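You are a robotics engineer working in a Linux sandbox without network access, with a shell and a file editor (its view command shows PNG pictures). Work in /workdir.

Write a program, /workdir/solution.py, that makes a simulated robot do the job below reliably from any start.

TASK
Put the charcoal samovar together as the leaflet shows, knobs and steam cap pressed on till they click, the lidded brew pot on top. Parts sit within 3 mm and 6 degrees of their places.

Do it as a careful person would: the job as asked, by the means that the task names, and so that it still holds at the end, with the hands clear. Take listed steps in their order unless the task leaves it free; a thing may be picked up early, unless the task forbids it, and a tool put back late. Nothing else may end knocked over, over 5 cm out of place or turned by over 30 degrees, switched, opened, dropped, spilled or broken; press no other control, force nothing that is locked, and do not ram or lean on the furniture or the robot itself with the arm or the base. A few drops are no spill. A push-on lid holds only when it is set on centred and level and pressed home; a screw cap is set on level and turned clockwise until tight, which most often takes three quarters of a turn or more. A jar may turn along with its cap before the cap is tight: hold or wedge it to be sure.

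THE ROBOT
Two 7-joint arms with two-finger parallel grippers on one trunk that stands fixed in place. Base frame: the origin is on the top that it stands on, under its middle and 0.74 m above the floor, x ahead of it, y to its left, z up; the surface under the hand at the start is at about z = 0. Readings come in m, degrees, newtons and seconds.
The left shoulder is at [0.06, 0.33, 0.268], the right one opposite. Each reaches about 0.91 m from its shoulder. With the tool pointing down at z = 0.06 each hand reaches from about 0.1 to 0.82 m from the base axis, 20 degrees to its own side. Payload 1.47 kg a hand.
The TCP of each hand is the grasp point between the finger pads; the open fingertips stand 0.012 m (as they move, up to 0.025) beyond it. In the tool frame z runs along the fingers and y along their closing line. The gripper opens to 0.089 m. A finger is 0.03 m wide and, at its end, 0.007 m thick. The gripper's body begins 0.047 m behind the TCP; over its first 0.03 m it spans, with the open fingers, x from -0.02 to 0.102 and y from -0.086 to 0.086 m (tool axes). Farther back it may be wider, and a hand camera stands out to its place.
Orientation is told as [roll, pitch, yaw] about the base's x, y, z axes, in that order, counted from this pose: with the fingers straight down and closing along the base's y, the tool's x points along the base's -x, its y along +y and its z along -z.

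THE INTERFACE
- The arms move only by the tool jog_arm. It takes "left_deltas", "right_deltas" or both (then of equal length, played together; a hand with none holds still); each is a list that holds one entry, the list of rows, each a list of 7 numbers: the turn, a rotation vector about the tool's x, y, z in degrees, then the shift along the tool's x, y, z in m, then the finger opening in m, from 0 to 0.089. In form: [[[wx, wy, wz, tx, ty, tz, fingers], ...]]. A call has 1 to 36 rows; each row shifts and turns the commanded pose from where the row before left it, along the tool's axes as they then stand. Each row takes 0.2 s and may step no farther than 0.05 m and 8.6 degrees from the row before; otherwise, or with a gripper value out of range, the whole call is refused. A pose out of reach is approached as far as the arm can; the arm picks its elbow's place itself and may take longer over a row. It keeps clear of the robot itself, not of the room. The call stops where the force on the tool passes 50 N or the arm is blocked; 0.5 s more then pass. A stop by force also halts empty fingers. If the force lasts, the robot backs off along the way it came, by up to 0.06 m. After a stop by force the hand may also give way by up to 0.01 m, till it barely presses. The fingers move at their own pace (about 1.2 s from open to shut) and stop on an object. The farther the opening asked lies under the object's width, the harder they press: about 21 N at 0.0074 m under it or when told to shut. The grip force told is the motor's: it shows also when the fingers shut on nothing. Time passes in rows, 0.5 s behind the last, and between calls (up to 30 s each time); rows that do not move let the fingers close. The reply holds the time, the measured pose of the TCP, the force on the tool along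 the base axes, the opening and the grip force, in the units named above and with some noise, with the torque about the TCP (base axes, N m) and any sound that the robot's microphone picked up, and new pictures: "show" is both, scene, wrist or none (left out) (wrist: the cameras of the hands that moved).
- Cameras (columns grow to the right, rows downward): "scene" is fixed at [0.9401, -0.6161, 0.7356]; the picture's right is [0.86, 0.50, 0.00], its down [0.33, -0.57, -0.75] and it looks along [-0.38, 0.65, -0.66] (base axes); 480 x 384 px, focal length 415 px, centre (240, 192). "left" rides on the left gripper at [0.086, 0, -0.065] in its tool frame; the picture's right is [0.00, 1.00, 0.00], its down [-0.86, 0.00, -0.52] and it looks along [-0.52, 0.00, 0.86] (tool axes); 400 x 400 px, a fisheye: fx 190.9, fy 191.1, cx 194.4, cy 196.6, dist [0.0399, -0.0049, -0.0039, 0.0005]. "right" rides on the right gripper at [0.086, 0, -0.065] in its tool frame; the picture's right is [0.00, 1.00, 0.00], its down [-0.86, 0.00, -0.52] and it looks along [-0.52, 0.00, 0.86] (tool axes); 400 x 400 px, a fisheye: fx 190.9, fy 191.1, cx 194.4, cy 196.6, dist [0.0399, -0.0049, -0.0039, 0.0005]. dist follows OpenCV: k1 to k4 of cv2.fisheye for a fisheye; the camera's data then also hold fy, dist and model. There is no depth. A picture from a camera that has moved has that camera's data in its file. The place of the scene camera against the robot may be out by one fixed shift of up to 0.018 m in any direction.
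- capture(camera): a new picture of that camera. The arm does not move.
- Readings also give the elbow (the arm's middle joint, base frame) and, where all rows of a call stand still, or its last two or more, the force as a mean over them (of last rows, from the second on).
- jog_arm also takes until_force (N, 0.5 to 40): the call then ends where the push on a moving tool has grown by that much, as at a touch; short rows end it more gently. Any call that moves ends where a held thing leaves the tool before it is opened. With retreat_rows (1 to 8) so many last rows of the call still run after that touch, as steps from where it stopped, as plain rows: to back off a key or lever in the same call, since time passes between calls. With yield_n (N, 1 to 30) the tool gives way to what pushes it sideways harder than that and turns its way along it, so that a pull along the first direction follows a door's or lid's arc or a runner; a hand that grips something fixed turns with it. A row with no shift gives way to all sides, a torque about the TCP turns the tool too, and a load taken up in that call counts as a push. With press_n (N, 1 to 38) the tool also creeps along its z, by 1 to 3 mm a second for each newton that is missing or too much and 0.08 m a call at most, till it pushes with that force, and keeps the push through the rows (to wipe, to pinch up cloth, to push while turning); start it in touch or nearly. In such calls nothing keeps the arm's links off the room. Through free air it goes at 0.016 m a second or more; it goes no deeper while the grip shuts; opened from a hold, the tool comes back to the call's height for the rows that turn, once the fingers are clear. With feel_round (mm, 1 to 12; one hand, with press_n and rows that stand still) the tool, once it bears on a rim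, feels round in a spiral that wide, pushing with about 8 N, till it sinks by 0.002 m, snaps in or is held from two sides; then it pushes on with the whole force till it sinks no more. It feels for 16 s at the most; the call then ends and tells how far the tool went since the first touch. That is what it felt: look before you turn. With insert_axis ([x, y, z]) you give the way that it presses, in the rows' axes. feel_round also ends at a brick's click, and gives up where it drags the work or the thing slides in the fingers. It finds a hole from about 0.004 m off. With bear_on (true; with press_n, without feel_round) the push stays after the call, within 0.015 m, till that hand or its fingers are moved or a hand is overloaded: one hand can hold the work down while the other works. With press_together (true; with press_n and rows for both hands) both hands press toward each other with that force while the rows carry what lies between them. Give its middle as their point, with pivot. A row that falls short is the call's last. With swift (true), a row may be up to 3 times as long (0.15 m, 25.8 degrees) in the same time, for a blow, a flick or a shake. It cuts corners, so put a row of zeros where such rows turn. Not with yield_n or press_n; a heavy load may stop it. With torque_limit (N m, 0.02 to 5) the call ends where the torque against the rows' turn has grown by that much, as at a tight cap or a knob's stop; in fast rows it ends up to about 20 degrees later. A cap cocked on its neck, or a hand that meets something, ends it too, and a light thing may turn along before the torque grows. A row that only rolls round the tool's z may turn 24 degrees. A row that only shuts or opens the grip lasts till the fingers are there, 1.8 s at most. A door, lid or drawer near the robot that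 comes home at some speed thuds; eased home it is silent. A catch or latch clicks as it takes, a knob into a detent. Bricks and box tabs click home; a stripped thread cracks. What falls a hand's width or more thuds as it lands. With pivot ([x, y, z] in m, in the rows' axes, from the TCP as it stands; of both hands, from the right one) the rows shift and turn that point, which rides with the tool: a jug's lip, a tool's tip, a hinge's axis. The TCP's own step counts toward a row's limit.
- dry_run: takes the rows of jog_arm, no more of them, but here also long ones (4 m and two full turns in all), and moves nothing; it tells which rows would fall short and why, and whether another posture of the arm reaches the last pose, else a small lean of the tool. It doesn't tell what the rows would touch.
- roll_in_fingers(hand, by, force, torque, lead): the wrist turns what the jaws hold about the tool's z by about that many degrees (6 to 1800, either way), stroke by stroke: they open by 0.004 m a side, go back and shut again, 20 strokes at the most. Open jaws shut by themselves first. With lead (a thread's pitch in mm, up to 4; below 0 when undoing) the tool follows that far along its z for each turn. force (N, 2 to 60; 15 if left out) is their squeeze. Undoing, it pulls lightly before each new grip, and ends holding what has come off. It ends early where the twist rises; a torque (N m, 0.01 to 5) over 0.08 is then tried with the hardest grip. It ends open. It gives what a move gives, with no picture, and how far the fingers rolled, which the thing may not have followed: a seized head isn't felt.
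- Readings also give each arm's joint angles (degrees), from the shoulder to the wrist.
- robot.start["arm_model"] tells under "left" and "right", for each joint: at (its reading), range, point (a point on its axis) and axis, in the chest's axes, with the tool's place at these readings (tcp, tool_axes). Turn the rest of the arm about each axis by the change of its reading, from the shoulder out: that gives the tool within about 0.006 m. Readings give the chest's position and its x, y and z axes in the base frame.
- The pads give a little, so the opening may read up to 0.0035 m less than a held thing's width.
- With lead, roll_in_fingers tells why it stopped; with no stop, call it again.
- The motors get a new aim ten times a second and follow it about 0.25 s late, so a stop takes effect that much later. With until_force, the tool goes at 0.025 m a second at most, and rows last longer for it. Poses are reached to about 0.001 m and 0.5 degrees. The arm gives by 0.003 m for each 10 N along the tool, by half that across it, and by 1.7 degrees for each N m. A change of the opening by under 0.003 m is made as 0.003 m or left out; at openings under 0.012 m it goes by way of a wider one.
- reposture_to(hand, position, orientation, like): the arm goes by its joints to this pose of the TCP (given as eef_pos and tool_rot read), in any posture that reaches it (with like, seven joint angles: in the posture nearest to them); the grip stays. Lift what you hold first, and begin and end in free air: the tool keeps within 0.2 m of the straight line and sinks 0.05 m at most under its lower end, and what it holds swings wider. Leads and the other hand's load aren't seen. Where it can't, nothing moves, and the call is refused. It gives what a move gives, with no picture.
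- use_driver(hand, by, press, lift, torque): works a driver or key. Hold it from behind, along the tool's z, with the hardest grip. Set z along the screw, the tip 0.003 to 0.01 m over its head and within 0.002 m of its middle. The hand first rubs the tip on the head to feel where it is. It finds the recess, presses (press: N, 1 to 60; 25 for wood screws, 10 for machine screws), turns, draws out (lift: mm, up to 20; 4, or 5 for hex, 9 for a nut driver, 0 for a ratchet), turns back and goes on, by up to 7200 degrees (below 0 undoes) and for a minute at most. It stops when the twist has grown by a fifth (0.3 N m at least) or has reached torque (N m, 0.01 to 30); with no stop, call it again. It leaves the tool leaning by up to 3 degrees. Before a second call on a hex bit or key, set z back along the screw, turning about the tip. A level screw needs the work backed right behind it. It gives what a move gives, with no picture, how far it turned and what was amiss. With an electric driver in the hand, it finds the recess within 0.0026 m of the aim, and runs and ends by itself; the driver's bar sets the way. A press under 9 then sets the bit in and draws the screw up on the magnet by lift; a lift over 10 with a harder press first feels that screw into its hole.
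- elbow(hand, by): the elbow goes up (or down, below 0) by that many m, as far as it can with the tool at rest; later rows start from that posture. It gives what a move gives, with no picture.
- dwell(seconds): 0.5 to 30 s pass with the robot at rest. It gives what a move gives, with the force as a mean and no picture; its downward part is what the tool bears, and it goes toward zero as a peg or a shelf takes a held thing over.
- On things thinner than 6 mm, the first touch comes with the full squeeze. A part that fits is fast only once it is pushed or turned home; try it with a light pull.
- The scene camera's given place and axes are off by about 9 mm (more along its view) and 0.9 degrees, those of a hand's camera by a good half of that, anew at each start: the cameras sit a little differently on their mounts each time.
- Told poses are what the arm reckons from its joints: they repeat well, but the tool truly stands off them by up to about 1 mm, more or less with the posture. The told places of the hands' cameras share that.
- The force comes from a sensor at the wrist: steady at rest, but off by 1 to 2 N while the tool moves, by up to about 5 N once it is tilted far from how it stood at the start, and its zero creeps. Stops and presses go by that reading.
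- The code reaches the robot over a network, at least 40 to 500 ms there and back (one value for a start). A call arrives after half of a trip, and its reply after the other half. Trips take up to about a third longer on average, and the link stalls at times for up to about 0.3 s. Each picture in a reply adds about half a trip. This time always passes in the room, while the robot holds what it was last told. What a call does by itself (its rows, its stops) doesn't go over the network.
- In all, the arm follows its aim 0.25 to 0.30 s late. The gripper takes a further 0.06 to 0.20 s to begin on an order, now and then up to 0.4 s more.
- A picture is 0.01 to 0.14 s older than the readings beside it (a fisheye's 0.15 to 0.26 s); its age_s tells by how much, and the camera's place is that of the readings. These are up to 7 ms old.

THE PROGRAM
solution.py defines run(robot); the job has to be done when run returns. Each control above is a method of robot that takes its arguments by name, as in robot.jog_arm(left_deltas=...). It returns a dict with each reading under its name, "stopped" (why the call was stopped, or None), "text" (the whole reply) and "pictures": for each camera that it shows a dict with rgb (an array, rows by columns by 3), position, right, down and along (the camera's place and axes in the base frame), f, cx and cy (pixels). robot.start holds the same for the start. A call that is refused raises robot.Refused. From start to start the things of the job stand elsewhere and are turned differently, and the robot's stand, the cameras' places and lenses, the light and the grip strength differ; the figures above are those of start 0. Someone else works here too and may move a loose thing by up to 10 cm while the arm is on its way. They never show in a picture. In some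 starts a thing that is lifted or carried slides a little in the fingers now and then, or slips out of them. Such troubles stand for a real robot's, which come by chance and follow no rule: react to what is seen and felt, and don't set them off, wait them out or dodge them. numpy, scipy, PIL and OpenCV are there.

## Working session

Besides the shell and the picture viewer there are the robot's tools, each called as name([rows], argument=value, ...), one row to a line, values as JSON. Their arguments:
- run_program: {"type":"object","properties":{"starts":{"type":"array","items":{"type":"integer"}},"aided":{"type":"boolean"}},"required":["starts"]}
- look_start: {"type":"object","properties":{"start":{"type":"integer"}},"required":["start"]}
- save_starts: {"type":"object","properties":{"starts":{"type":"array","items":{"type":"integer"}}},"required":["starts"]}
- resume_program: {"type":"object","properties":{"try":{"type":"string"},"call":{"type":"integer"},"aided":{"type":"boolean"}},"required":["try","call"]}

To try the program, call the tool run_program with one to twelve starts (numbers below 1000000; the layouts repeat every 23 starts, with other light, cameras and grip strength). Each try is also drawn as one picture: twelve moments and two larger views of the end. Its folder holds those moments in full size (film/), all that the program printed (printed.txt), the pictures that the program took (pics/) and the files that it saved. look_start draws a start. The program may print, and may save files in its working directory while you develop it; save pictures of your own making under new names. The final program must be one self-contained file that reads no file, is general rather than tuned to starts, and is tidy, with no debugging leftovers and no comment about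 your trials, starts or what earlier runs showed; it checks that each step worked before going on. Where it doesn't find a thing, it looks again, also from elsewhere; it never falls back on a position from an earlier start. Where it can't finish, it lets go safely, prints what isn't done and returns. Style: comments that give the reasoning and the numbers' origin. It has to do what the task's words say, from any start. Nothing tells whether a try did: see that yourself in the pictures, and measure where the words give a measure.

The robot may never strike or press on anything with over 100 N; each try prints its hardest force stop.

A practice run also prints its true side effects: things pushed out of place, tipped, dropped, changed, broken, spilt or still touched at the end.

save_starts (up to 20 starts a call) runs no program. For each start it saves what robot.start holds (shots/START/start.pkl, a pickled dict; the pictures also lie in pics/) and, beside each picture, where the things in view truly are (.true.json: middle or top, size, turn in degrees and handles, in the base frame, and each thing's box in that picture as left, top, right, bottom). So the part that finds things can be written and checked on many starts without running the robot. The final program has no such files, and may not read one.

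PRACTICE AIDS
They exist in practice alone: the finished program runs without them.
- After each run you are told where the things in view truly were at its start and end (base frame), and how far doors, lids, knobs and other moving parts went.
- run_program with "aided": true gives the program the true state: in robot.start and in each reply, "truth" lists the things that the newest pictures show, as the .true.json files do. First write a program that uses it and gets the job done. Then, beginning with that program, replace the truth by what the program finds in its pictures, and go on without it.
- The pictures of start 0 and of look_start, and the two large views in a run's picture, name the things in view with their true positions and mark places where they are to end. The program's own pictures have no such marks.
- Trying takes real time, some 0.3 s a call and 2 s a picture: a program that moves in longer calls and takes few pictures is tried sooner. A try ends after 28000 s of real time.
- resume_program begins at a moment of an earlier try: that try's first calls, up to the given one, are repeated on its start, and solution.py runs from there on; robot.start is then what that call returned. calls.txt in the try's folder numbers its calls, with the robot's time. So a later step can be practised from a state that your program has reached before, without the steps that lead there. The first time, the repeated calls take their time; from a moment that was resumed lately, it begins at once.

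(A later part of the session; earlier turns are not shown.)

```bash
cd /workdir; cat src/40_sight.py
```

```text
# ---------------------------------------------------------------- pictures

# Where things may lie: the part of the table top between the robot's feet and the far edge, x and y in m.
FIELD = np.array([(0.25, -0.58), (0.78, 0.52)])

# Colour clusters, measured on sample pictures under many lights. A colour is log R, log R/G and log G/B, less the
# same for the table's wood in that picture, which takes out the exposure and the colour cast.
# Each row: material, share, mean, and the lower triangle of the Cholesky factor of the scatter.
CLUSTERS = [
    (WOOD, 0.89, (0.03, -0.01, -0.01), (0.103, -0.025, 0.029, -0.010, 0.041, 0.041)),
    (WOOD, 0.11, (-0.34, 0.05, 0.03), (0.173, -0.014, 0.038, -0.019, 0.042, 0.043)),
    (FLOOR, 1.00, (-0.10, 0.17, 0.25), (0.099, -0.026, 0.030, -0.021, 0.028, 0.043)),
    (BRASS, 0.37, (-0.03, 0.06, 0.34), (0.220, -0.099, 0.057, -0.132, 0.146, 0.156)),
    (BRASS, 0.35, (-0.35, 0.26, 0.78), (0.136, -0.024, 0.092, -0.076, 0.174, 0.157)),
    (BRASS, 0.18, (-0.54, 0.29, 0.78), (0.199, -0.031, 0.098, -0.030, 0.190, 0.207)),
    (BRASS, 0.09, (-0.87, 0.50, 1.03), (0.251, -0.065, 0.104, 0.281, -0.071, 0.184)),
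    (BLACK, 0.49, (-1.11, -0.10, -0.20), (0.600, -0.032, 0.047, -0.046, 0.021, 0.053)),
    (BLACK, 0.33, (-1.19, 0.09, 0.03), (0.637, -0.047, 0.082, 0.006, 0.139, 0.113)),
    (BLACK, 0.18, (-2.02, 0.48, 0.03), (0.498, 0.125, 0.245, 0.327, -0.185, 0.122)),
    (BROWN, 0.73, (-0.56, 0.30, 0.17), (0.248, -0.108, 0.085, -0.116, 0.076, 0.103)),
    (BROWN, 0.27, (-1.00, 0.42, 0.40), (0.241, -0.078, 0.107, -0.015, 0.125, 0.194)),
    (COPPER, 0.32, (-0.23, 0.36, 0.29), (0.217, -0.175, 0.138, -0.198, 0.144, 0.075)),
    (COPPER, 0.68, (-0.27, 0.67, 0.73), (0.108, -0.019, 0.051, -0.027, 0.083, 0.075)),
    (WHITE, 0.78, (0.16, -0.16, -0.29), (0.116, -0.021, 0.032, -0.023, 0.031, 0.033)),
    (WHITE, 0.22, (-0.29, -0.04, -0.15), (0.260, -0.035, 0.062, -0.041, 0.089, 0.051)),
    (BLUE, 1.00, (-0.78, -0.13, -0.45), (0.482, 0.031, 0.137, 0.150, 0.155, 0.077)),
    (TIN, 1.00, (-1.53, -0.08, -0.11), (0.491, -0.018, 0.069, -0.019, 0.059, 0.087))]


def tones(rgb):
    """The 8 keeps the grain of dark pixels from swamping their colour."""
    red, green, blue = np.moveaxis(np.log(rgb + np.float32(8)), -1, 0)
    return np.stack([red, red - green, green - blue], -1)


def likelihoods(colours):
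    """The density of each colour under each material; the small constant stands for glints and reflections."""
    density = np.full((FLOOR + 1, len(colours)), 0.003, np.float32)
    for material, share, mean, (a, b, c, d, e, f) in CLUSTERS:
        z = (colours - np.float32(mean)) @ np.linalg.inv([(a, 0, 0), (b, c, 0), (d, e, f)]).T.astype(np.float32)
        density[material] += share / (15.7 * a * c * f) * np.exp(-0.5 * np.minimum((z * z).sum(1), 60))
    return density


def sample(image, pixels):
    """Bilinear values of an image at pixel positions of any array shape."""
    flat = pixels.reshape(-1, 2).astype(np.float32)
    grid = np.resize(flat, (len(flat) // 1024 + 1, 1024, 2)) if len(flat) else np.zeros((1, 1, 2), np.float32)
    values = cv2.remap(image, grid, None, cv2.INTER_LINEAR, borderMode=cv2.BORDER_REPLICATE)
    return values.reshape(-1, *image.shape[2:])[:len(flat)].reshape(pixels.shape[:-1] + image.shape[2:])


def lattice(low, high, step):
    """The points of a plane grid, as an array of rows by columns by (first, second coordinate)."""
    return np.stack(np.meshgrid(*(np.arange(a, b, step) for a, b in zip(low, high))), -1)


def at_height(points, z):
    return np.concatenate([points[..., :2], np.full((*points.shape[:-1], 1), z)], -1)


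class Camera:
    """How a hand camera truly sits, against where it is told to be."""

    def __init__(self):
        self.mount = Pose()


class View:
    """One picture of a hand camera, with the pose and the opening of that hand."""

    def __init__(self, picture, camera, tool, width):
        self.camera, self.tool, self.hand = camera, tool, Hand(width)
        u, _, vt = np.linalg.svd(np.column_stack([picture[k] for k in ('right', 'down', 'along')]))
        self.told = Pose(picture['position'], u @ vt)
        self.rgb = picture['rgb']
        self.image = self.rgb.astype(np.float32)
        self.size = np.array(self.rgb.shape[1::-1])
        self.focal = np.array([picture['f'], picture['fy']], np.float32)
        self.centre = np.array([picture['cx'], picture['cy']], np.float32)
        self.dist = [float(k) for k in picture['dist']]

    @property
    def pose(self):
        return self.told @ self.camera.mount

    def stretch(self, theta):
        k, t = self.dist, theta * theta
        return 1 + t * (k[0] + t * (k[1] + t * (k[2] + t * k[3])))

    def pixels_of(self, local):
        """Where points given in the camera's own axes appear."""
        r = np.sqrt(local[..., 0] ** 2 + local[..., 1] ** 2) + 1e-9
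        theta = np.minimum(np.arctan2(r, local[..., 2]), 1.6)
        return local[..., :2] * (theta * self.stretch(theta) / r)[..., None] * self.focal + self.centre

    def project(self, points):
        return self.pixels_of(self.pose.inv(points))

    def rays(self, pixels):
        m = (pixels - self.centre) / self.focal
        theta = r = np.maximum(np.linalg.norm(m, axis=-1, keepdims=True), 1e-12)
        for _ in range(4):
            theta = r / self.stretch(theta)
        return np.concatenate([m * np.sin(theta) / r, np.cos(theta)], -1) @ self.pose.R.T

    def shows(self, pixels):
        """The lens lights a circle of some 210 px; its rim is dim and smeared."""
        inside = (pixels > 3).all(-1) & (pixels < self.size - 4).all(-1)
        return inside & (np.linalg.norm(pixels - self.centre, axis=-1) < 200)

    def hand_depth(self, rays):
        return self.hand.cast(self.tool.inv(self.pose.p), rays @ self.tool.R)

    def depth(self, rays, things):
        """How far each ray goes before the hand or one of the things stops it."""
        return np.min([self.hand_depth(rays)] + [thing.cast(self.pose.p, rays)[0] for thing in things], 0)

    @cached_property
    def wood(self):
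        """The colour of the table: the median over the pixels that look at it, of those that could be wood."""
        pixels = lattice((0, 0), self.size, 5).reshape(-1, 2)
        rays = self.rays(pixels)
        spots = self.pose.p[:2] + rays[:, :2] * self.pose.p[2] / np.maximum(-rays[:, 2:], 0.01)
        colours = tones(sample(self.image, pixels))
        # Over all lights tried, the wood had log G/B between 0.2 and 0.5; brass lies above, white and black below.
        good = self.shows(pixels) & (abs(colours[:, 2] - 0.36) < 0.24) & (colours[:, 0] > 4)
        table = good & (spots > (0.1, -0.6)).all(1) & (spots < (0.73, 0.5)).all(1)
        return np.median(colours[table if table.sum() > 50 else good if good.any() else slice(None)], 0)


# ---------------------------------------------------------------- finding things by their colours

class Evidence:
    """What the colours in a picture say about a further thing, given those that are known.
    With a centre and a radius, only the part of the picture round that ball is used."""

    def __init__(self, view, things, centre=None, radius=None):
        self.view, self.pose = view, view.pose
        low, high = np.zeros(2), view.size
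        if centre is not None:
            outline = view.project(centre + radius * SIGHTS)
            low, high = np.clip(outline.min(0), 0, high - 2), np.clip(outline.max(0), 2, high)
        self.step = 1 if np.prod(high - low) < 150 ** 2 else 1.6
        self.corner = np.floor(low).astype(np.float32)
        pixels = lattice(self.corner, np.maximum(high, self.corner + 2), self.step)
        self.rows, self.columns = pixels.shape[:2]
        pixels = pixels.reshape(-1, 2)
        self.rays = view.rays(pixels)
        self.density = likelihoods(tones(sample(view.image, pixels)) - view.wood)
        # Where nothing is known, it is mostly wood, beyond the table the floor, and now and then anything else.
        spots = self.pose.p[0] + self.rays[:, 0] * self.pose.p[2] / np.maximum(-self.rays[:, 2], 0.01)
        self.rival = (0.6 * self.density[WOOD] + np.where(spots > 0.72, 0.4, 0.01) * self.density[FLOOR]
                      + 0.01 * self.density.sum(0) + 0.004)
        self.depth = np.where(view.shows(pixels), view.hand_depth(self.rays), 0)
        self.depth[np.isfinite(self.depth)] = 0
        for thing in things:
            self.explain(thing)

    def explain(self, thing):
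        """From now on the thing hides what is behind it, and its own colour is no news in front of it."""
        distance, material = thing.cast(self.pose.p, self.rays)
        hit = np.flatnonzero(distance < self.depth)
        self.depth[hit] = distance[hit] + 0.002
        if thing.kind is LEAFLET:  # printed in all colours
            self.rival[hit] = self.density[:, hit].max(0)
        else:
            self.rival[hit] = np.maximum(self.density[material[hit], hit], 0.3 * self.rival[hit])
        self.__dict__.pop('odds', None)

    @cached_property
    def odds(self):
        """From -1, surely not that material, to 1."""
        return (self.density - self.rival) / (self.density + self.rival)

    def read(self, local, materials):
        """The odds at points given in the camera's axes, 0 where they can't be seen, and whether they can."""
        column, row = np.moveaxis((self.view.pixels_of(local) - self.corner) / self.step + 0.5, -1, 0)
        inside = (column >= 0) & (column < self.columns) & (row >= 0) & (row < self.rows)
        index = (row.astype(int) * self.columns + column.astype(int)) * inside
        seen = inside & (np.einsum('...i,...i', local, local) < self.depth[index] ** 2)
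        return self.odds[materials, index] * seen, seen


def likeness(kind, middles, turns, evidence):
    """For each guess of where the thing's middle is and how it is turned: the odds summed over the area that it
    would cover in the pictures, and that area. Both are solid angles."""
    points, materials, shown = kind.dots
    points = (points - kind.middle).astype(np.float32)
    score, area = np.zeros((2, len(middles)))
    for e in evidence:
        sight = np.einsum('nij,ni->nj', turns, e.pose.p - middles)
        weight = shown[(sight @ SIGHTS.T).argmax(1)]
        local = points @ (turns.transpose(0, 2, 1) @ e.pose.R).astype(np.float32)
        odds, seen = e.read(local + e.pose.inv(middles).astype(np.float32)[:, None], materials)
        near = 1 / (sight * sight).sum(1)
        score += (weight * odds).sum(1) * near
        area += (weight * seen).sum(1) * near
    return score, area


def climb(kind, middles, turns, evidence, leeway, ground=None, rounds=9, keep=4):
    """Improve all guesses side by side by a pattern search whose steps shrink from the leeway, dropping the worst
    as it goes. With a ground, each guess is let down onto it. Gives things, the best first."""

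    def moved(steps):
        n, tries = steps.shape[:2]
        R = Rotation.from_rotvec(steps[..., 3:].reshape(-1, 3), degrees=True).as_matrix() @ np.repeat(turns, tries, 0)
        p = (middles[:, None] + steps[..., :3]).reshape(-1, 3)
        if ground:
            points = (kind.dots[0] - kind.middle) @ R.transpose(0, 2, 1) + p[:, None]
            p[:, 2] += (ground(points) - points[..., 2]).max(1)
        return p.reshape(n, tries, 3), R.reshape(n, tries, 3, 3), likeness(kind, p, R, evidence)[0].reshape(n, tries)

    middles, turns, scores = (a[:, 0] for a in moved(np.zeros((len(middles), 1, 6))))
    axes = np.diag(leeway)[(leeway > 0) & ((np.arange(6) != 2) | (ground is None))]
    for k in range(rounds):
        order = np.argsort(-scores)[:max(keep, int(20 * 0.65 ** k))]
        middles, turns, scores = middles[order], turns[order], scores[order]
        steps = axes * 0.78 ** k
        probes = moved(np.tile(np.vstack([steps, -steps]), (len(order), 1, 1)))
        ahead, behind = np.split(probes[2], 2, 1)
        bend = np.maximum(2 * scores[:, None] - ahead - behind, 0.5 * abs(ahead - behind) + 1e-12)
        leap = moved(((0.5 * (ahead - behind) / bend) @ steps)[:, None] * np.array([0.5, 1])[:, None])
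        options = [np.concatenate([a[:, None], b, c], 1) for a, b, c in zip((middles, turns, scores), probes, leap)]
        middles, turns, scores = (a[np.arange(len(order)), options[2].argmax(1)] for a in options)
    return [Thing(kind, Pose(middles[i] - turns[i] @ kind.middle, turns[i])) for i in np.argsort(-scores)]


def match(thing, evidence):
    """The thing's summed odds, and their mean over what should be seen of it: near 1 if it is there."""
    score, area = likeness(thing.kind, thing.middle[None], thing.pose.R[None], evidence)
    return score[0], score[0] / (area[0] + 1e-4)


# ---------------------------------------------------------------- fitting things by their edges

def outline(thing, view, others):
    """The thing's edges that show in the view: points, pixels, directions along and across, and weights."""
    shape, pose, eye = thing.kind.shape, thing.pose, view.pose.p
    points, tangents, valid = shape.edges(pose.inv(eye))
    points, tangents = pose(points[valid]), tangents[valid] @ pose.R.T
    pixels = view.project(points)
    run = (view.project(points + 0.1 * shape.spacing * tangents) - pixels) * 10
    length, distance = np.linalg.norm(run, axis=1), np.linalg.norm(points - eye, axis=1)
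    keep = view.shows(pixels) & (length > 0.2)
    keep[keep] = thing.cast(eye, unit(points[keep] - eye))[0] > distance[keep] - 0.0003
    points, pixels, along, length, distance = points[keep], pixels[keep], unit(run[keep]), length[keep], distance[keep]
    across = along[:, ::-1] * (1, -1)
    sides = [view.rays(pixels + s * across) for s in (-1.5, 1.5)]
    keep = np.minimum(*(view.depth(rays, others) for rays in sides)) > distance - 0.001
    # An edge between two materials is sure to show; one within a material only by the shading.
    border = np.not_equal(*(thing.cast(eye, rays)[1] for rays in sides))
    weights = np.minimum(length, 1.5) / 1.5 * np.where(border, 1, 0.25)
    return points[keep], pixels[keep], along[keep], across[keep], weights[keep]


def find_edges(view, pixels, along, across, reach):
    """The offset (px) of the nearby colour step across each model edge, and how clear it is, from 0 to 1."""
    offsets = np.arange(-reach - 1.25, reach + 1.3, 0.5)
    line = pixels[:, None] + offsets[:, None] * across[:, None]
    profile = sum(sample(view.image, line + k * along[:, None]) for k in (-1, 0, 1)) / 3
    step = np.linalg.norm(profile[:, 3:] - profile[:, :-3], axis=2)
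    offsets = offsets[2:-3] + 0.25
    before, here, after = step[:, :-2], step[:, 1:-1], step[:, 2:]
    peaks = here * (here >= before) * (here > after)
    best = np.arange(len(step)), (peaks * np.exp(-0.85 * (offsets / reach) ** 2)).argmax(1)
    fine = 0.25 * (before - after)[best] / np.minimum((before - 2 * here + after)[best], -1e-6)
    # Grain gives steps of up to some 10 grey levels; 35 is a plain edge.
    return offsets[best[1]] + np.clip(fine, -0.25, 0.25), np.minimum(peaks[best] / 35, 1) * (peaks[best] > 10)


def support(thing, views, others):
    """The share of the thing's edges that lie on edges in the pictures, and how much edge (px) was in view."""
    found = total = 0.0
    for view in views:
        _, pixels, along, across, weights = outline(thing, view, others)
        offsets, clarity = find_edges(view, pixels, along, across, 2)
        found += (weights * clarity * np.exp(-0.5 * (offsets / 0.7) ** 2)).sum()
        total += weights.sum()
    return found / (total + 1), 1.5 * total


def fit(thing, views, others, leeway, reaches=(4, 3, 2, 1.5), axes=np.eye(3), calibrate=False):
    """The thing moved so that its edges lie on those in the pictures. leeway tells how far it may well be off,
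    along (m) and about (degrees) the axes. With calibrate, the mounts of the cameras are corrected as well."""
    thing = Thing(thing.kind, thing.pose)
    cameras = list(dict.fromkeys(view.camera for view in views)) if calibrate else []
    # The mounts are said to be off by about 5 mm and half a degree.
    prior = np.maximum(np.concatenate([leeway] + [[0.006] * 3 + [0.8] * 3] * len(cameras)), 1e-7)
    gone = np.zeros(len(prior))
    for reach in reaches:
        slopes, errors, weights = [], [], []
        for view in views:
            points, pixels, along, across, weight = outline(thing, view, others)
            offsets, clarity = find_edges(view, pixels, along, across, reach)
            pull = np.column_stack([((view.project(points + 1e-5 * d) - pixels) * across).sum(1) for d in np.eye(3)]) * 1e5
            slope = [pull @ axes, np.radians(np.cross(points - thing.middle, pull)) @ axes]
            for camera in cameras:
                own = -view.told.R * (camera is view.camera)
                slope += [pull @ own, np.radians(np.cross(points - view.pose.p, pull)) @ own]
            slopes.append(np.hstack(slope) * prior)
            errors.append(offsets)
            weights.append(weight * clarity ** 2)
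        slope, error, weight = np.vstack(slopes), np.concatenate(errors), np.concatenate(weights)
        scale, step = max(0.5, reach / 3), np.zeros(len(prior))
        for _ in range(6):
            # Geman-McClure weights drop the wrong edges; neighbours err together, so four count as one.
            w = weight / (1 + ((error - slope @ step) / scale) ** 2) ** 2 / (4 * scale ** 2)
            step = np.linalg.solve((slope.T * w) @ slope + np.eye(len(prior)), (slope.T * w) @ error - gone)
        gone += step
        step = (step * prior).reshape(-1, 6)
        thing.pose = thing.pose.nudged((step[0].reshape(2, 3) @ axes.T).ravel(), thing.kind.middle)
        for camera, change in zip(cameras, step[1:]):
            camera.mount = camera.mount.nudged(change)
    return thing
```

```bash
cd /workdir; cat src/45_find.py src/50_arm.py
```

```text
# ---------------------------------------------------------------- finding the things

DEBUG = []


def level(shift, twist):
    """The leeway of a thing that stands upright at a known height."""
    return np.array([shift, shift, 0, 0, 0, twist], float)


def loose(shift, twist):
    return np.array([shift] * 3 + [twist] * 3, float)


def find_standing(kind, evidence, low, high, step, yaws):
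    """The best place for a thing that stands on the table, from a grid of places and the yaws."""
    spots = at_height(lattice(low, high, step).reshape(-1, 2), kind.middle[2])
    middles = np.repeat(spots, len(yaws), 0)
    turns = np.tile([turn(Z * yaw) for yaw in yaws], (len(spots), 1, 1))
    return climb(kind, middles, turns, evidence, level(0.6 * step, 6 * (len(yaws) > 1)), keep=1)[0]


def spun(thing, yaw):
    """The thing turned about its own axis."""
    return Thing(thing.kind, thing.pose @ Pose(R=turn(Z * yaw)))


def calibrate(body, views):
    """Correct the mounts of the cameras on views from all round the samovar, and give the samovar.
    The round body comes first, since the thin forks can't be matched while the cameras are still off."""
    body = fit(body, views, [], level(0.02, 0), (16, 12, 10, 8, 6, 5, 4, 3), calibrate=True)
    evidence = [Evidence(view, [], body.middle, SAMOVAR.radius) for view in views]
    samovar = max((spun(Thing(SAMOVAR, body.pose), yaw) for yaw in range(0, 360, 2)), key=lambda s: match(s, evidence))
    return fit(samovar, views, [], level(0.005, 3), (5, 4, 3, 2, 2, 1.5, 1.5), calibrate=True)


def find_leaflet(evidence, others):
    """It stands between the arms and faces away from the robot."""
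    leaflet = find_standing(LEAFLET, evidence, (0.12, -0.2), (0.36, 0.2), 0.04, range(60, 121, 15))
    # Its printed frame makes rival edges, so the fit is begun from several places.
    views = [e.view for e in evidence]
    fits = [fit(Thing(LEAFLET, leaflet.pose.nudged(np.array([x, y, 0, 0, 0, yaw]))), views, others, level(0.03, 8),
                (12, 8, 5, 3, 2)) for x, y, yaw in ((0, 0, 0), (0.01, 0.02, 4), (0.01, -0.02, -4))]
    return max(fits, key=lambda thing: support(thing, views, others)[0])


def find_boards(evidence, others):
    """Wood on wood shows by its edges alone: the pictures are laid flat on the table, and on either side of
    the robot the rectangle with the clearest four sides is a board."""
    cell, views, boards = 0.002, [e.view for e in evidence], []
    for side in (-1, 1):
        corner = np.array([0.52 - 0.32, side * 0.27 - 0.32])
        points = at_height(lattice(corner, corner + 0.639, cell), BOARD_TOP * MM)
        slopes, count = 0, 0
        for e in evidence:
            seen = ndimage.binary_erosion(e.read(e.pose.inv(points), WOOD)[1], iterations=2)[..., None]
            flat = tones(sample(e.view.image, e.view.project(points)))
            slopes, count = slopes + np.stack(np.gradient(flat, axis=(1, 0))) * seen, count + seen
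        slopes = np.clip(slopes / (count + 0.5), -0.06, 0.06).astype(np.float32)
        size, best = slopes.shape[1:3], (-1, None)
        half = np.round(np.array(BOARD_HALF) * MM / cell).astype(int)
        for yaw in np.arange(0, 180, 1.5):
            warp = cv2.getRotationMatrix2D((size[1] / 2, size[0] / 2), yaw, 1)
            score = 0
            for k, normal in enumerate(turn(Z * yaw).T[:2]):
                across = cv2.warpAffine(np.float32(normal[0] * slopes[0] + normal[1] * slopes[1]), warp, size)
                window = (1, 2 * half[1]) if k == 0 else (2 * half[0], 1)
                clear = np.linalg.norm(cv2.blur(across, window, borderType=cv2.BORDER_CONSTANT), axis=2) ** 0.5
                score = score + np.roll(clear, half[k], 1 - k) + np.roll(clear, -half[k], 1 - k)
            score[:half[1]] = score[-half[1]:] = score[:, :half[0]] = score[:, -half[0]:] = 0
            row, column = np.unravel_index(score.argmax(), size)
            spot = corner + cell * cv2.invertAffineTransform(warp) @ (column, row, 1)
            best = max(best, (score.max(), Pose([*spot, 0], turn(Z * yaw))), key=lambda b: b[0])
        boards.append(fit(Thing(DRYING_BOARD, best[1]), views, others, level(0.003, 1), (3, 2)))
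    # The polishing board is the one, and lies the way round, that has the holders and rails on it.
    guesses = [(k, spun(Thing(FIXTURES, board.pose), yaw)) for k, board in enumerate(boards) for yaw in (0, 180)]
    k, fixtures = max(guesses, key=lambda guess: support(guess[1], views, others)[0])
    boards[k] = Thing(POLISHING_BOARD, fixtures.pose)
    return boards


def rest_turns(kind):
    """Ways in which a part may be turned to start a search from: upright, upside down and lying."""
    tips = [np.eye(3)] + [turn(X * 180)] * (not kind.reversible)
    turns = [tip @ turn(Z * yaw) for tip in tips for yaw in range(0, kind.period or 1, 20)]
    return np.array(turns + [turn(Z * yaw) @ turn(X * 90) @ turn(Z * roll)
                             for yaw in range(0, 180 if kind.reversible else 360, 20)
                             for roll in range(0, kind.period or 1, 45)])


def search(kind, spot, evidence, shift, ground):
    """The ways in which a part may lie near the spot, by colour, the best first."""
    turns = rest_turns(kind)
    spots = spot + shift * np.array([(0, 0, 0), X, Y, -X, -Y])
    return climb(kind, np.repeat(spots, len(turns), 0), np.tile(turns, (len(spots), 1, 1)), evidence,
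                 loose(shift, 14), ground)


def sightings(kind, evidence, count):
    """The places where most pictures agree on the part's colour, at the heights where its middle can be."""
    cell, found = 0.004, []
    material = np.bincount(kind.dots[1], kind.dots[2].sum(0)).argmax()
    standing = kind.high[2] - kind.middle[2]
    for z in {round(floor + height, 2) for floor in (0, BOARD_TOP * MM) for height in (min(kind.high[1], standing), standing)}:
        points = at_height(lattice(*FIELD, cell), z)
        odds, seen = np.sum([e.read(e.pose.inv(points).astype(np.float32), material) for e in evidence], 0)
        # A patch of the part's own size counts, a wider field of its colour does not.
        votes, size = np.maximum(odds + 0.5 * seen, 0) / (seen + 3), min(kind.high[1], 0.025) / cell
        votes = ndimage.gaussian_filter(votes, 0.5 * size) - ndimage.gaussian_filter(votes, 2.5 * size)
        peaks = (votes == ndimage.maximum_filter(votes, 7)) & (votes > 0.05)
        found += zip(votes[peaks], points[peaks])
    best = []
    for vote, point in sorted(found, key=lambda f: -f[0]):
        if len(best) < count and all(np.linalg.norm((point - other)[:2]) > 0.015 for _, other in best):
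            best.append((vote, point))
    return best


def merit(thing, evidence, others):
    """How well the pictures bear the thing out, by its edges and its colours: over 0.4 if it is there."""
    return support(thing, [e.view for e in evidence], others)[0] * np.clip(match(thing, evidence)[1] / 0.3, 0, 1)


def find_part(kind, evidence, others, ground):
    """The part at the best of its sightings, or None."""
    best, most = None, 0.3
    for vote, spot in sightings(kind, evidence, 6):
        near = [e for e in evidence if e.view.shows(e.view.project(spot))]
        part = search(kind, spot, near, 0.002 + 0.2 * kind.radius, ground)[0]
        if match(part, near)[1] > 0.1:
            part = fit(part, [e.view for e in near], others, loose(0.003, 8), (3, 2, 1.5))
            if DEBUG: DEBUG.append((kind.name, part.middle, vote, merit(part, near, others), match(part, near)[1]))
            if (value := merit(part, near, others) + 0.5 * vote) > most:
                best, most = part, value
        if most > 0.85:
            break
    return best


def turned_about_middle(thing, R):
    return Thing(thing.kind, thing.pose.nudged(np.r_[0, 0, 0, turn_of(R)], thing.kind.middle))


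def difference(thing, pose):
    """How far (m) and by how many degrees the thing is off a pose, its symmetries allowed for."""
    kind, R = thing.kind, pose.R.T @ thing.pose.R
    tilt = angle(R[:, 2], Z)
    if kind.period:
        tilt = min(np.linalg.norm(turn_of(R @ turn(Z * yaw))) for yaw in range(0, 360, kind.period))
    return np.linalg.norm(thing.middle - pose(kind.middle)), min(tilt, 180 - tilt) if kind.reversible else tilt


def with_pins_found(lid, views, others):
    """The lid turned so that its pins and vent, brass on brass and too small for colour, lie on edges."""
    yaws = np.arange(0, 360, 2)
    shares = [support(spun(Thing(PINS, lid.pose), yaw), views, others + [lid])[0] for yaw in yaws]
    return spun(lid, yaws[np.argmax(shares)])


def examine(kind, spot, views, others, ground):
    """How the part near the spot lies, from close views; and the merit of that."""
    evidence = [Evidence(view, others, spot, 1.5 * kind.radius + 0.015) for view in views]
    finds = search(kind, spot, evidence, 0.002 + 0.2 * kind.radius, ground)
    # Colour hardly tells one end from the other, and of the chunky knobs and cap not even where the axis is.
    options = finds + [turned_about_middle(found, turn(found.pose.R[:, 1] * 180)) for found in finds]
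    if kind in (KNOB, CAP):
        options += [turned_about_middle(finds[0], R @ finds[0].pose.R.T) for R in rest_turns(kind)]
    guesses = []
    for option in options:
        if all(difference(option, guess.pose)[1] > 25 for guess in guesses):
            guesses.append(option)
    if kind.period == 360 and kind is not LID:
        guesses.append(spun(guesses[0], 180))
    fitted = [fit(guess, views, others, loose(0.003, 10), (5, 4, 3, 2, 1.5)) for guess in guesses]
    worth = lambda thing: support(thing, views, others)[0] + 0.5 * match(thing, evidence)[1]
    part = max(fitted, key=worth)
    if kind is LID:
        part = fit(with_pins_found(part, views, others), views, others, loose(0.001, 2), (2, 1.5))
    # A part that is nearly on end on flat ground stands exactly so.
    end = Z * np.sign(part.pose.axis[2])
    if angle(part.pose.axis, end) < 10:
        standing = turned_about_middle(part, swing(part.pose.axis, end))
        standing = fit(standing, views, others, np.array([0.002, 0.002, 0.002, 0, 0, 3]), (2, 1.5))
        part = standing if worth(standing) > worth(part) - 0.04 else part
    return part, merit(part, evidence, others)


def ground_of(boards):
    """The height of the table or board under points."""

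    def ground(points):
        height = np.zeros(points.shape[:-1])
        for board in boards:
            local = abs(board.pose.inv(points))
            height[(local[..., 0] < BOARD_HALF[0] * MM) & (local[..., 1] < BOARD_HALF[1] * MM)] = BOARD_TOP * MM
        return height

    return ground
# ---------------------------------------------------------------- arms

DOWN = np.diag([-1.0, 1.0, -1.0])  # the tool's axes at roll = pitch = yaw = 0


def tool_turn(yaw, lean=(0, 0, 0)):
    """Tool axes: fingers down and turned by yaw, then tipped by the level rotation vector lean."""
    return turn(lean) @ turn(Z * yaw) @ DOWN


def yaw_and_lean(R):
    tip = swing(-Z, R[:, 2])
    return bearing((tip.T @ R @ DOWN)[:, 0]), turn_of(tip)


class Chain:
    """Kinematics of one arm, from the joint axes that the robot tells."""

    def __init__(self, model, chest):
        self.at = np.array(model['at'])
        self.points = chest(model['point'])
        self.axes = unit(np.array(model['axis'])) @ chest.R.T
        u, _, vt = np.linalg.svd(np.array(model['tool_axes']).T)
        self.tool = chest @ Pose(model['tcp'], u @ vt)
        self.shoulder = self.points[0]
        self.side = np.sign(self.shoulder[1])

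    def forward(self, joints):
        """The tool's pose, and a point and the direction of each joint axis."""
        R, p, points, axes = np.eye(3), np.zeros(3), [], []
        for point, axis, change in zip(self.points, self.axes, joints - self.at):
            points.append(R @ point + p)
            axes.append(R @ axis)
            R = R @ turn(axis * change)
            p = points[-1] - R @ point
        return Pose(p, R) @ self.tool, np.array(points), np.array(axes)

    def wind(self, pose):
        """The tool's yaw against the arm's own heading: 180 in the middle of the last joint's range."""
        wrist = pose.p - 0.25 * pose.axis - self.shoulder
        return (yaw_and_lean(pose.R)[0] - bearing(wrist)) % 360

    def solve(self, pose):
        """Joint angles for the pose with the elbow straight up (third joint at 0), or None."""
        wrist = pose.p - 0.25 * pose.axis - self.shoulder
        joints = np.array([-self.side * bearing(wrist), 20, 0, 100, 0, 60, self.side * (self.wind(pose) - 180)])
        used = [0, 1, 3, 4, 5, 6]
        for _ in range(25):
            tool, points, axes = self.forward(joints)
            error = np.concatenate([pose.p - tool.p, 0.3 * cv2.Rodrigues(pose.R @ tool.R.T)[0].ravel()])
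            if np.linalg.norm(error) < 0.0005:
                return joints
            slope = np.hstack([np.cross(axes, tool.p - points), 0.3 * axes])[used]
            step = np.degrees(np.linalg.solve(slope @ slope.T + 2e-5 * np.eye(6), slope @ error))
            joints[used] += step * min(1, 25 / np.abs(step).max())
        return None

    def strain(self, pose):
        """0 for an easy posture, growing towards the limits, inf beyond them. The limits keep off the
        stretched elbow, the straight wrist (where the arm flips) and the ends of the joints' ranges."""
        joints = self.solve(pose)
        if joints is None:
            return np.inf, None
        margins = np.array([joints[3] - 32, 172 - joints[3], joints[5] - 14, 150 - joints[5],
                            110 - abs(joints[4]), 168 - abs(joints[6])])
        if margins.min() < 0:
            return np.inf, None
        return float((np.maximum(1 - margins / 25, 0) ** 2).sum()), joints


class Arm:
    """One hand: its readings, its commanded pose and the moves that it can make."""

    def __init__(self, link, name):
        self.link, self.name = link, name
        start = link.reading
        self.chain = Chain(start['arm_model'][name], Pose(start['chest position'], np.array(start['chest axes']).T))
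        self.aim = self.pose
        self.opening = WIDE
        self.mount = Pose()

    def read(self, key):
        return np.array(self.link.reading[f'{self.name}_{key}'])

    @property
    def pose(self):
        return Pose(self.read('eef_pos'), Rotation.from_euler('xyz', self.read('tool_rot'), degrees=True).as_matrix() @ DOWN)

    @property
    def width(self):
        return float(self.read('grip_width'))

    def rows(self, poses, step, turn_step):
        """Rows that lead from the commanded pose through the given ones."""
        rows, here = [], self.aim
        for goal in poses:
            twist, shift = turn_of(here.R.T @ goal.R), goal.p - here.p
            n = int(max(1, np.ceil(np.linalg.norm(shift) / step), np.ceil(np.linalg.norm(twist) / turn_step)))
            for k in range(n):
                rows.append([*(twist / n), *(shift / n @ here.R @ turn(twist * k / n)), self.opening])
            here = goal
        return np.array(rows).tolist()

    def follow(self, poses, step=0.04, turn_step=8.0, rest=0, **options):
        """Go through the poses and rest for some rows. Tells why the arm stopped early, or None."""
        rows = self.rows(poses, step, turn_step) + [[0.0] * 6 + [self.opening]] * rest
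        stopped = None
        while rows and not stopped:
            stopped = self.link.call('jog_arm', **{f'{self.name}_deltas': [rows[:36]]}, **options)['stopped']
            rows = rows[36:]
        # The robot keeps its commanded pose from call to call, unless something cut the call short or
        # moved the tool by feel.
        now = self.pose
        missed = np.linalg.norm(now.p - poses[-1].p) > 0.004 or np.linalg.norm(turn_of(now.R.T @ poses[-1].R)) > 2
        self.aim = now if stopped or missed or 'press_n' in options else poses[-1]
        return stopped

    def path(self, start, goal, height):
        """Up to the height, across and down. The yaw goes the way that keeps the last joint in range."""
        ends = []
        for pose in (start, goal):
            yaw, lean = yaw_and_lean(pose.R)
            wrist = pose.p - 0.25 * pose.axis - self.chain.shoulder
            ends.append(np.array([*pose.p[:2], max(height, pose.p[2]), bearing(wrist) + self.chain.wind(pose), *lean]))
        change = ends[1] - ends[0]
        n = int(np.ceil(max(np.linalg.norm(change[:3]) / 0.04, (abs(change[3]) + np.linalg.norm(change[4:])) / 8, 1)))
        states = [ends[0] + change * k / n for k in range(n + 1)]
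        return [Pose(s[:3], tool_turn(s[3], s[4:])) for s in states] + [goal]

    def look(self):
        view = View(self.link.robot.capture(camera=self.name)['pictures'][self.name], self.mount)
        return view


class Link:
    """The robot and its newest readings."""

    def __init__(self, robot):
        self.robot, self.reading = robot, robot.start

    def call(self, tool, **arguments):
        self.reading = getattr(self.robot, tool)(**arguments)
        return self.reading
```

```bash
cd /workdir; cat tmp/t3.py tmp/dd.py; cat ex.py; cat solution.py
```

```text
from dd import *
import time
def err(t,T):
    P=tpose(T); per=t.kind.period or 1; return f"{np.linalg.norm((t.pose.p-P.p)[:2])*1e3:.1f}mm/{(bearing(t.pose.R[:,0])-T['yaw']+per/2)%per-per/2:.1f}"
DEBUG.append(0); out={}; good={}; bad={}; MM2={}
for st in map(int,sys.argv[1:]) if sys.argv[1:] else runs():
    S=load(st); C=cams_of(); V=views_of(S,C,'survey'); T=truth_of(S,'survey'); t0=time.time()
    E=[Evidence(v,[]) for v in V]; body=find_standing(BODY,E,(.3,-.3),(.8,.3),.02,[0]); t1=time.time()
    line=f"{st} body {err(body,T['charcoal samovar'][0])[:6]} {match(body,E)[1]:.2f}"
    for h in C:
        CV=views_of(S,C,'cal',h); b=find_standing(BODY,[Evidence(v,[]) for v in CV],body.pose.p[:2]-.11,body.pose.p[:2]+.12,.02,[0])
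        sam=calibrate(b,CV); sam=fit(sam,CV+views_of(S,C,'survey',h),[],level(.003,2),(4,3,2,2,1.5,1.5),calibrate=True); m=np.r_[C[h].mount.p,turn_of(C[h].mount.R)]-MOUNT[st][h]
        line+=f" | {err(sam,truth_of(S,'cal',h)['charcoal samovar'][0])} sup {support(sam,CV,[])[0]:.2f} dm {np.linalg.norm(m[:3])*1e3:.1f}/{np.linalg.norm(m[3:]):.2f}"
    MM2[st]={h:np.r_[C[h].mount.p,turn_of(C[h].mount.R)] for h in C}; t2=time.time(); print(line)
    sam=Thing(SAMOVAR,tpose(T['charcoal samovar'][0]))
    E=[Evidence(v,[sam]) for v in V]; leaf=find_leaflet(E,[sam]); [e.explain(leaf) for e in E]; t3=time.time()
    B=find_boards(E,[sam,leaf]); t4=time.time()
    line=f"   leaf {err(leaf,T['samovar leaflet'][0])} "+' '.join(f"{b.kind.name[:3]} {err(b,T[b.kind.name][0])}" for b in B); things=[sam,leaf]+B
    for k in (LID,FLUE,POT,CROWN,POT_LID,KEY,GRIP,GRIP,KNOB,KNOB,CAP):
        p=find_part(k,E,things,ground_of(B))
        if p is None: line+=f' | {k.name} NONE'; continue
        u=min([u for n in T if KIND.get(n) is k for u in T[n]],key=lambda u:np.linalg.norm(u['centre']-p.middle))
        tl=angle(p.pose.axis,Z); tl=abs(tl-90) if k is GRIP else min(tl,180-tl) if k.reversible else tl
        line+=f" | {k.name[-5:]} {np.linalg.norm(u['centre']-p.middle)*1e3:.0f} {match(p,E)[1]:.2f}"+(f" t{tl:.0f}/{u['tilt']}" if abs(tl-u['tilt'])>20 else '')
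        [e.explain(p) for e in E]; things.append(p)
    for n,c,vote,m,sh in DEBUG[1:]:
        d=min(np.linalg.norm(u['centre']-c) for nn in T if nn in KIND and KIND[nn].name==n for u in T[nn])
        if st not in(1,15): (good if d<.01 else bad).setdefault(n,[]).append((m+.5*vote,vote,m,sh))
    del DEBUG[1:]
    print(line,np.diff([t0,t1,t2,t3,t4,time.time()]).round(),flush=True); out[st]=[(t.kind.name,t.pose.p,t.pose.R) for t in things]
pickle.dump(MM2,open('tmp/mounts2.pkl','wb')); pickle.dump(out,open('tmp/found.pkl','wb'))
for n in good: print(n,'good min',np.array(sorted(good[n])[:2]).ravel(),'bad max',np.array(sorted(bad.get(n,[]))[-2:]).ravel())
"""dataset access on top of sol kinds"""
from dv import *
import glob,re
def runs(): return {int(re.search(r'start(\d+)',d).group(1)):d for d in sorted(glob.glob('/workdir/runs/01[12]_start*'))}
def load(st): return pickle.load(open(runs()[st]+'/shots.pkl','rb'))
MOUNT=pickle.load(open('/workdir/tmp/mounts.pkl','rb'))
KIND={'ring lid':LID,'samovar crown':CROWN,'brew pot lid':POT_LID,'little brew pot':POT,'wooden grip':GRIP,'copper flue':FLUE,'steam cap':CAP,'black lid knob':KNOB,'tap key':KEY,'charcoal samovar':SAMOVAR,'samovar leaflet':LEAFLET,'polishing board':POLISHING_BOARD,'drying board':DRYING_BOARD}
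def tool_of(l,h): return Pose(l[h+'_eef_pos'],Rotation.from_euler('xyz',l[h+'_tool_rot'],degrees=True).as_matrix()@DOWN)
def tpose(t):
    R=turn(Z*t['yaw'])
    if t['name']=='wooden grip': return Pose(t['centre'],R@turn(X*90))
    if t['name']=='charcoal samovar': return Pose([*t['centre'][:2],0],R)@Pose([0,.0284,0])
    P=Pose([*t['centre'][:2],round(t['centre'][2]-t['size'][2]/2,2 if t['centre'][2]<.075 else 4)],R)
    return P
def views_of(S,cams,tag,hand=None):
    return [View(r['pictures'][h],cams[h],tool_of(l,h),l[h+'_grip_width']) for t,h,r,l in S if t==tag and hand in(None,h)]
def cams_of(st=None):
    c={h:Camera() for h in('left','right')}
    if st is not None:
        for h in c: c[h].mount=mount6(MOUNT[st][h])
    return c
def truth_of(S,tag,hand=None):
    T={}
    for t,h,r,l in S:
        if t==tag and hand in(None,h):
            for n in {u['name'] for u in r['truth']}:
                L=[u for u in r['truth'] if u['name']==n]
                if len(L)>=len(T.get(n,[])): T[n]=L
    return T
def draw(v,things,centre,half,n=300):
    im,to=crop(v,centre,half,n)
    for t in things: dots(im,to(outline(t,v,[o for o in things if o is not t])[0]))
    return im
"""dev: exploration with the sol.py arm layer"""
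import sys,pickle; sys.path.insert(0,'/workdir')
from sol import *
np.set_printoptions(precision=2,suppress=True,linewidth=160)
CAM=Pose([.086,0,-.065],np.array([[0,1,0],[-.8556,0,-.5176],[-.5176,0,.8556]]).T)
class Ex:
    def __init__(s,robot):
        s.r=robot; s.link=Link(robot); s.L=Arm(s.link,'left'); s.R=Arm(s.link,'right'); s.shots=[]
        s.truth=robot.start.get('truth',[])
    def snap(s,a,tag=''):
        r=s.r.capture(camera=a.name); s.shots.append((tag,a.name,r,dict(s.link.reading,pictures=None))); s.note(r); return r
    def note(s,r):
        new=r.get('truth',[]); cnt=lambda L,n:sum(t['name']==n for t in L)
        names={t['name'] for t in new if cnt(new,t['name'])>=cnt(s.truth,t['name'])}
        s.truth=[t for t in s.truth if t['name'] not in names]+[t for t in new if t['name'] in names]
    def get(s,name,k=0): return [t for t in s.truth if t['name']==name][k]
    def save(s): pickle.dump(s.shots,open('shots.pkl','wb'))
    def go(s,a,pose,height=0,**kw):
        st=a.follow(a.path(a.aim,pose,height),**kw)
        if st: print('STOP',st)
        return st
    def clear(s,pose):
        P=[(x,sg*y,z) for x in(-.017,.017) for sg in(-1,1) for y,z in((.045,.015),(.055,.015),(.06,-.02),(.085,-.05),(.045,-.02))]
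        P+=[(x,y,z) for x in(-.025,0,.025) for y in np.linspace(-.045,.045,5) for z in(-.047,-.09,-.13,-.18)]+[(x,y,z) for x in(.05,.07,.085,.105) for y in(-.015,.015) for z in(-.055,-.085)]
        P=pose(P); c=P[:,2].min()-.012
        for t in s.truth:
            if 'board' in t['name'] or 'yaw' not in t or 'size' not in t: continue
            q=(P-t['centre'])@turn(Z*t['yaw']); h=np.array(t['size'])/2
            if t['tilt']>30: h=np.array([h.max(),h.max(),t['centre'][2]])
            c=min(c,np.linalg.norm(np.maximum(abs(q)-h,0),axis=1).min())
        return c
    def view(s,a,target,dist,yaw,elev,tag,off=(0,0),height=.24):
        R=tool_turn(yaw)@turn(Y*(elev-58.8)); al=R@CAM.R[:,2]
        eye=np.array(target)-dist*al
        R=R@CAM.R@turn([off[0],off[1],0])@CAM.R.T
        p=Pose(eye-R@CAM.p,R)
        if s.clear(p)<.008: return False
        if any(not np.isfinite(a.chain.strain(q)[0]) for q in (p,Pose([*p.p[:2],max(height,p.p[2])],R))): return False
        s.go(a,p,height,rest=1); s.snap(a,tag); return True
import sys; sys.path.insert(0,'/workdir')
from sol import *
import time
np.set_printoptions(precision=1,suppress=True,linewidth=160)
def run(robot):
    link=Link(robot); L,R=Arm(link,'left'),Arm(link,'right')
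    def say(a,tag,goal):
        print(tag,'t',link.reading['t'],a.read('joint angles'),'err',(a.pose.p-goal.p)*1e3,turn_of(a.pose.R@goal.R.T),link.reading['stopped'])
    def rep(a,g):
        yaw=Rotation.from_matrix(g.R@DOWN).as_euler('xyz',degrees=True)
        try: link.call('reposture_to',hand=a.name,position=g.p.tolist(),orientation=yaw.tolist(),like=a.chain.solve(g).tolist()); a.aim=g; say(a,' rep',g)
        except robot.Refused as e: print('refused',e)
    g=Pose([.3,.47,.33],tool_turn(180)); L.follow(L.path(L.aim,g,.35)); say(L,'park',g); rep(L,g); print(link.reading['text'][:400])
    a=R
    for k,(p,yaw,lean) in enumerate((((.3,-.47,.33),180,(0,0,0)),((.6,-.3,.25),60,(0,0,0)),((.6,-.3,.25),300,(0,0,0)),((.6,.05,.3),100,(0,0,0)),((.4,-.3,.25),250,(0,0,0)),((.5,-.3,.2),180,(45,0,0)),((.5,-.3,.2),180,(-45,0,0)),((.5,-.3,.2),90,(0,-45,0)),((.5,-.3,.2),90,(0,40,0)),((.7,0,.25),200,(0,-15,0)))):
        g=Pose(p,tool_turn(yaw,lean)); print(k,a.chain.strain(g))
        a.follow(a.path(a.aim,g,.25)); say(a,'jog',g)
        if k in(3,7):
            for _ in range(2): link.call('elbow',hand=a.name,by=.2); say(a,' elb',g)
            a.follow([g],rest=2); say(a,' rest',g)
        if k%3!=1: rep(a,g); a.follow([g],rest=2); say(a,' rest',g)
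    for p,yaw in(((.5,-.3,.3),60),((.6,0,.3),290),((.3,-.47,.33),180)): rep(a,Pose(p,tool_turn(yaw)))
```

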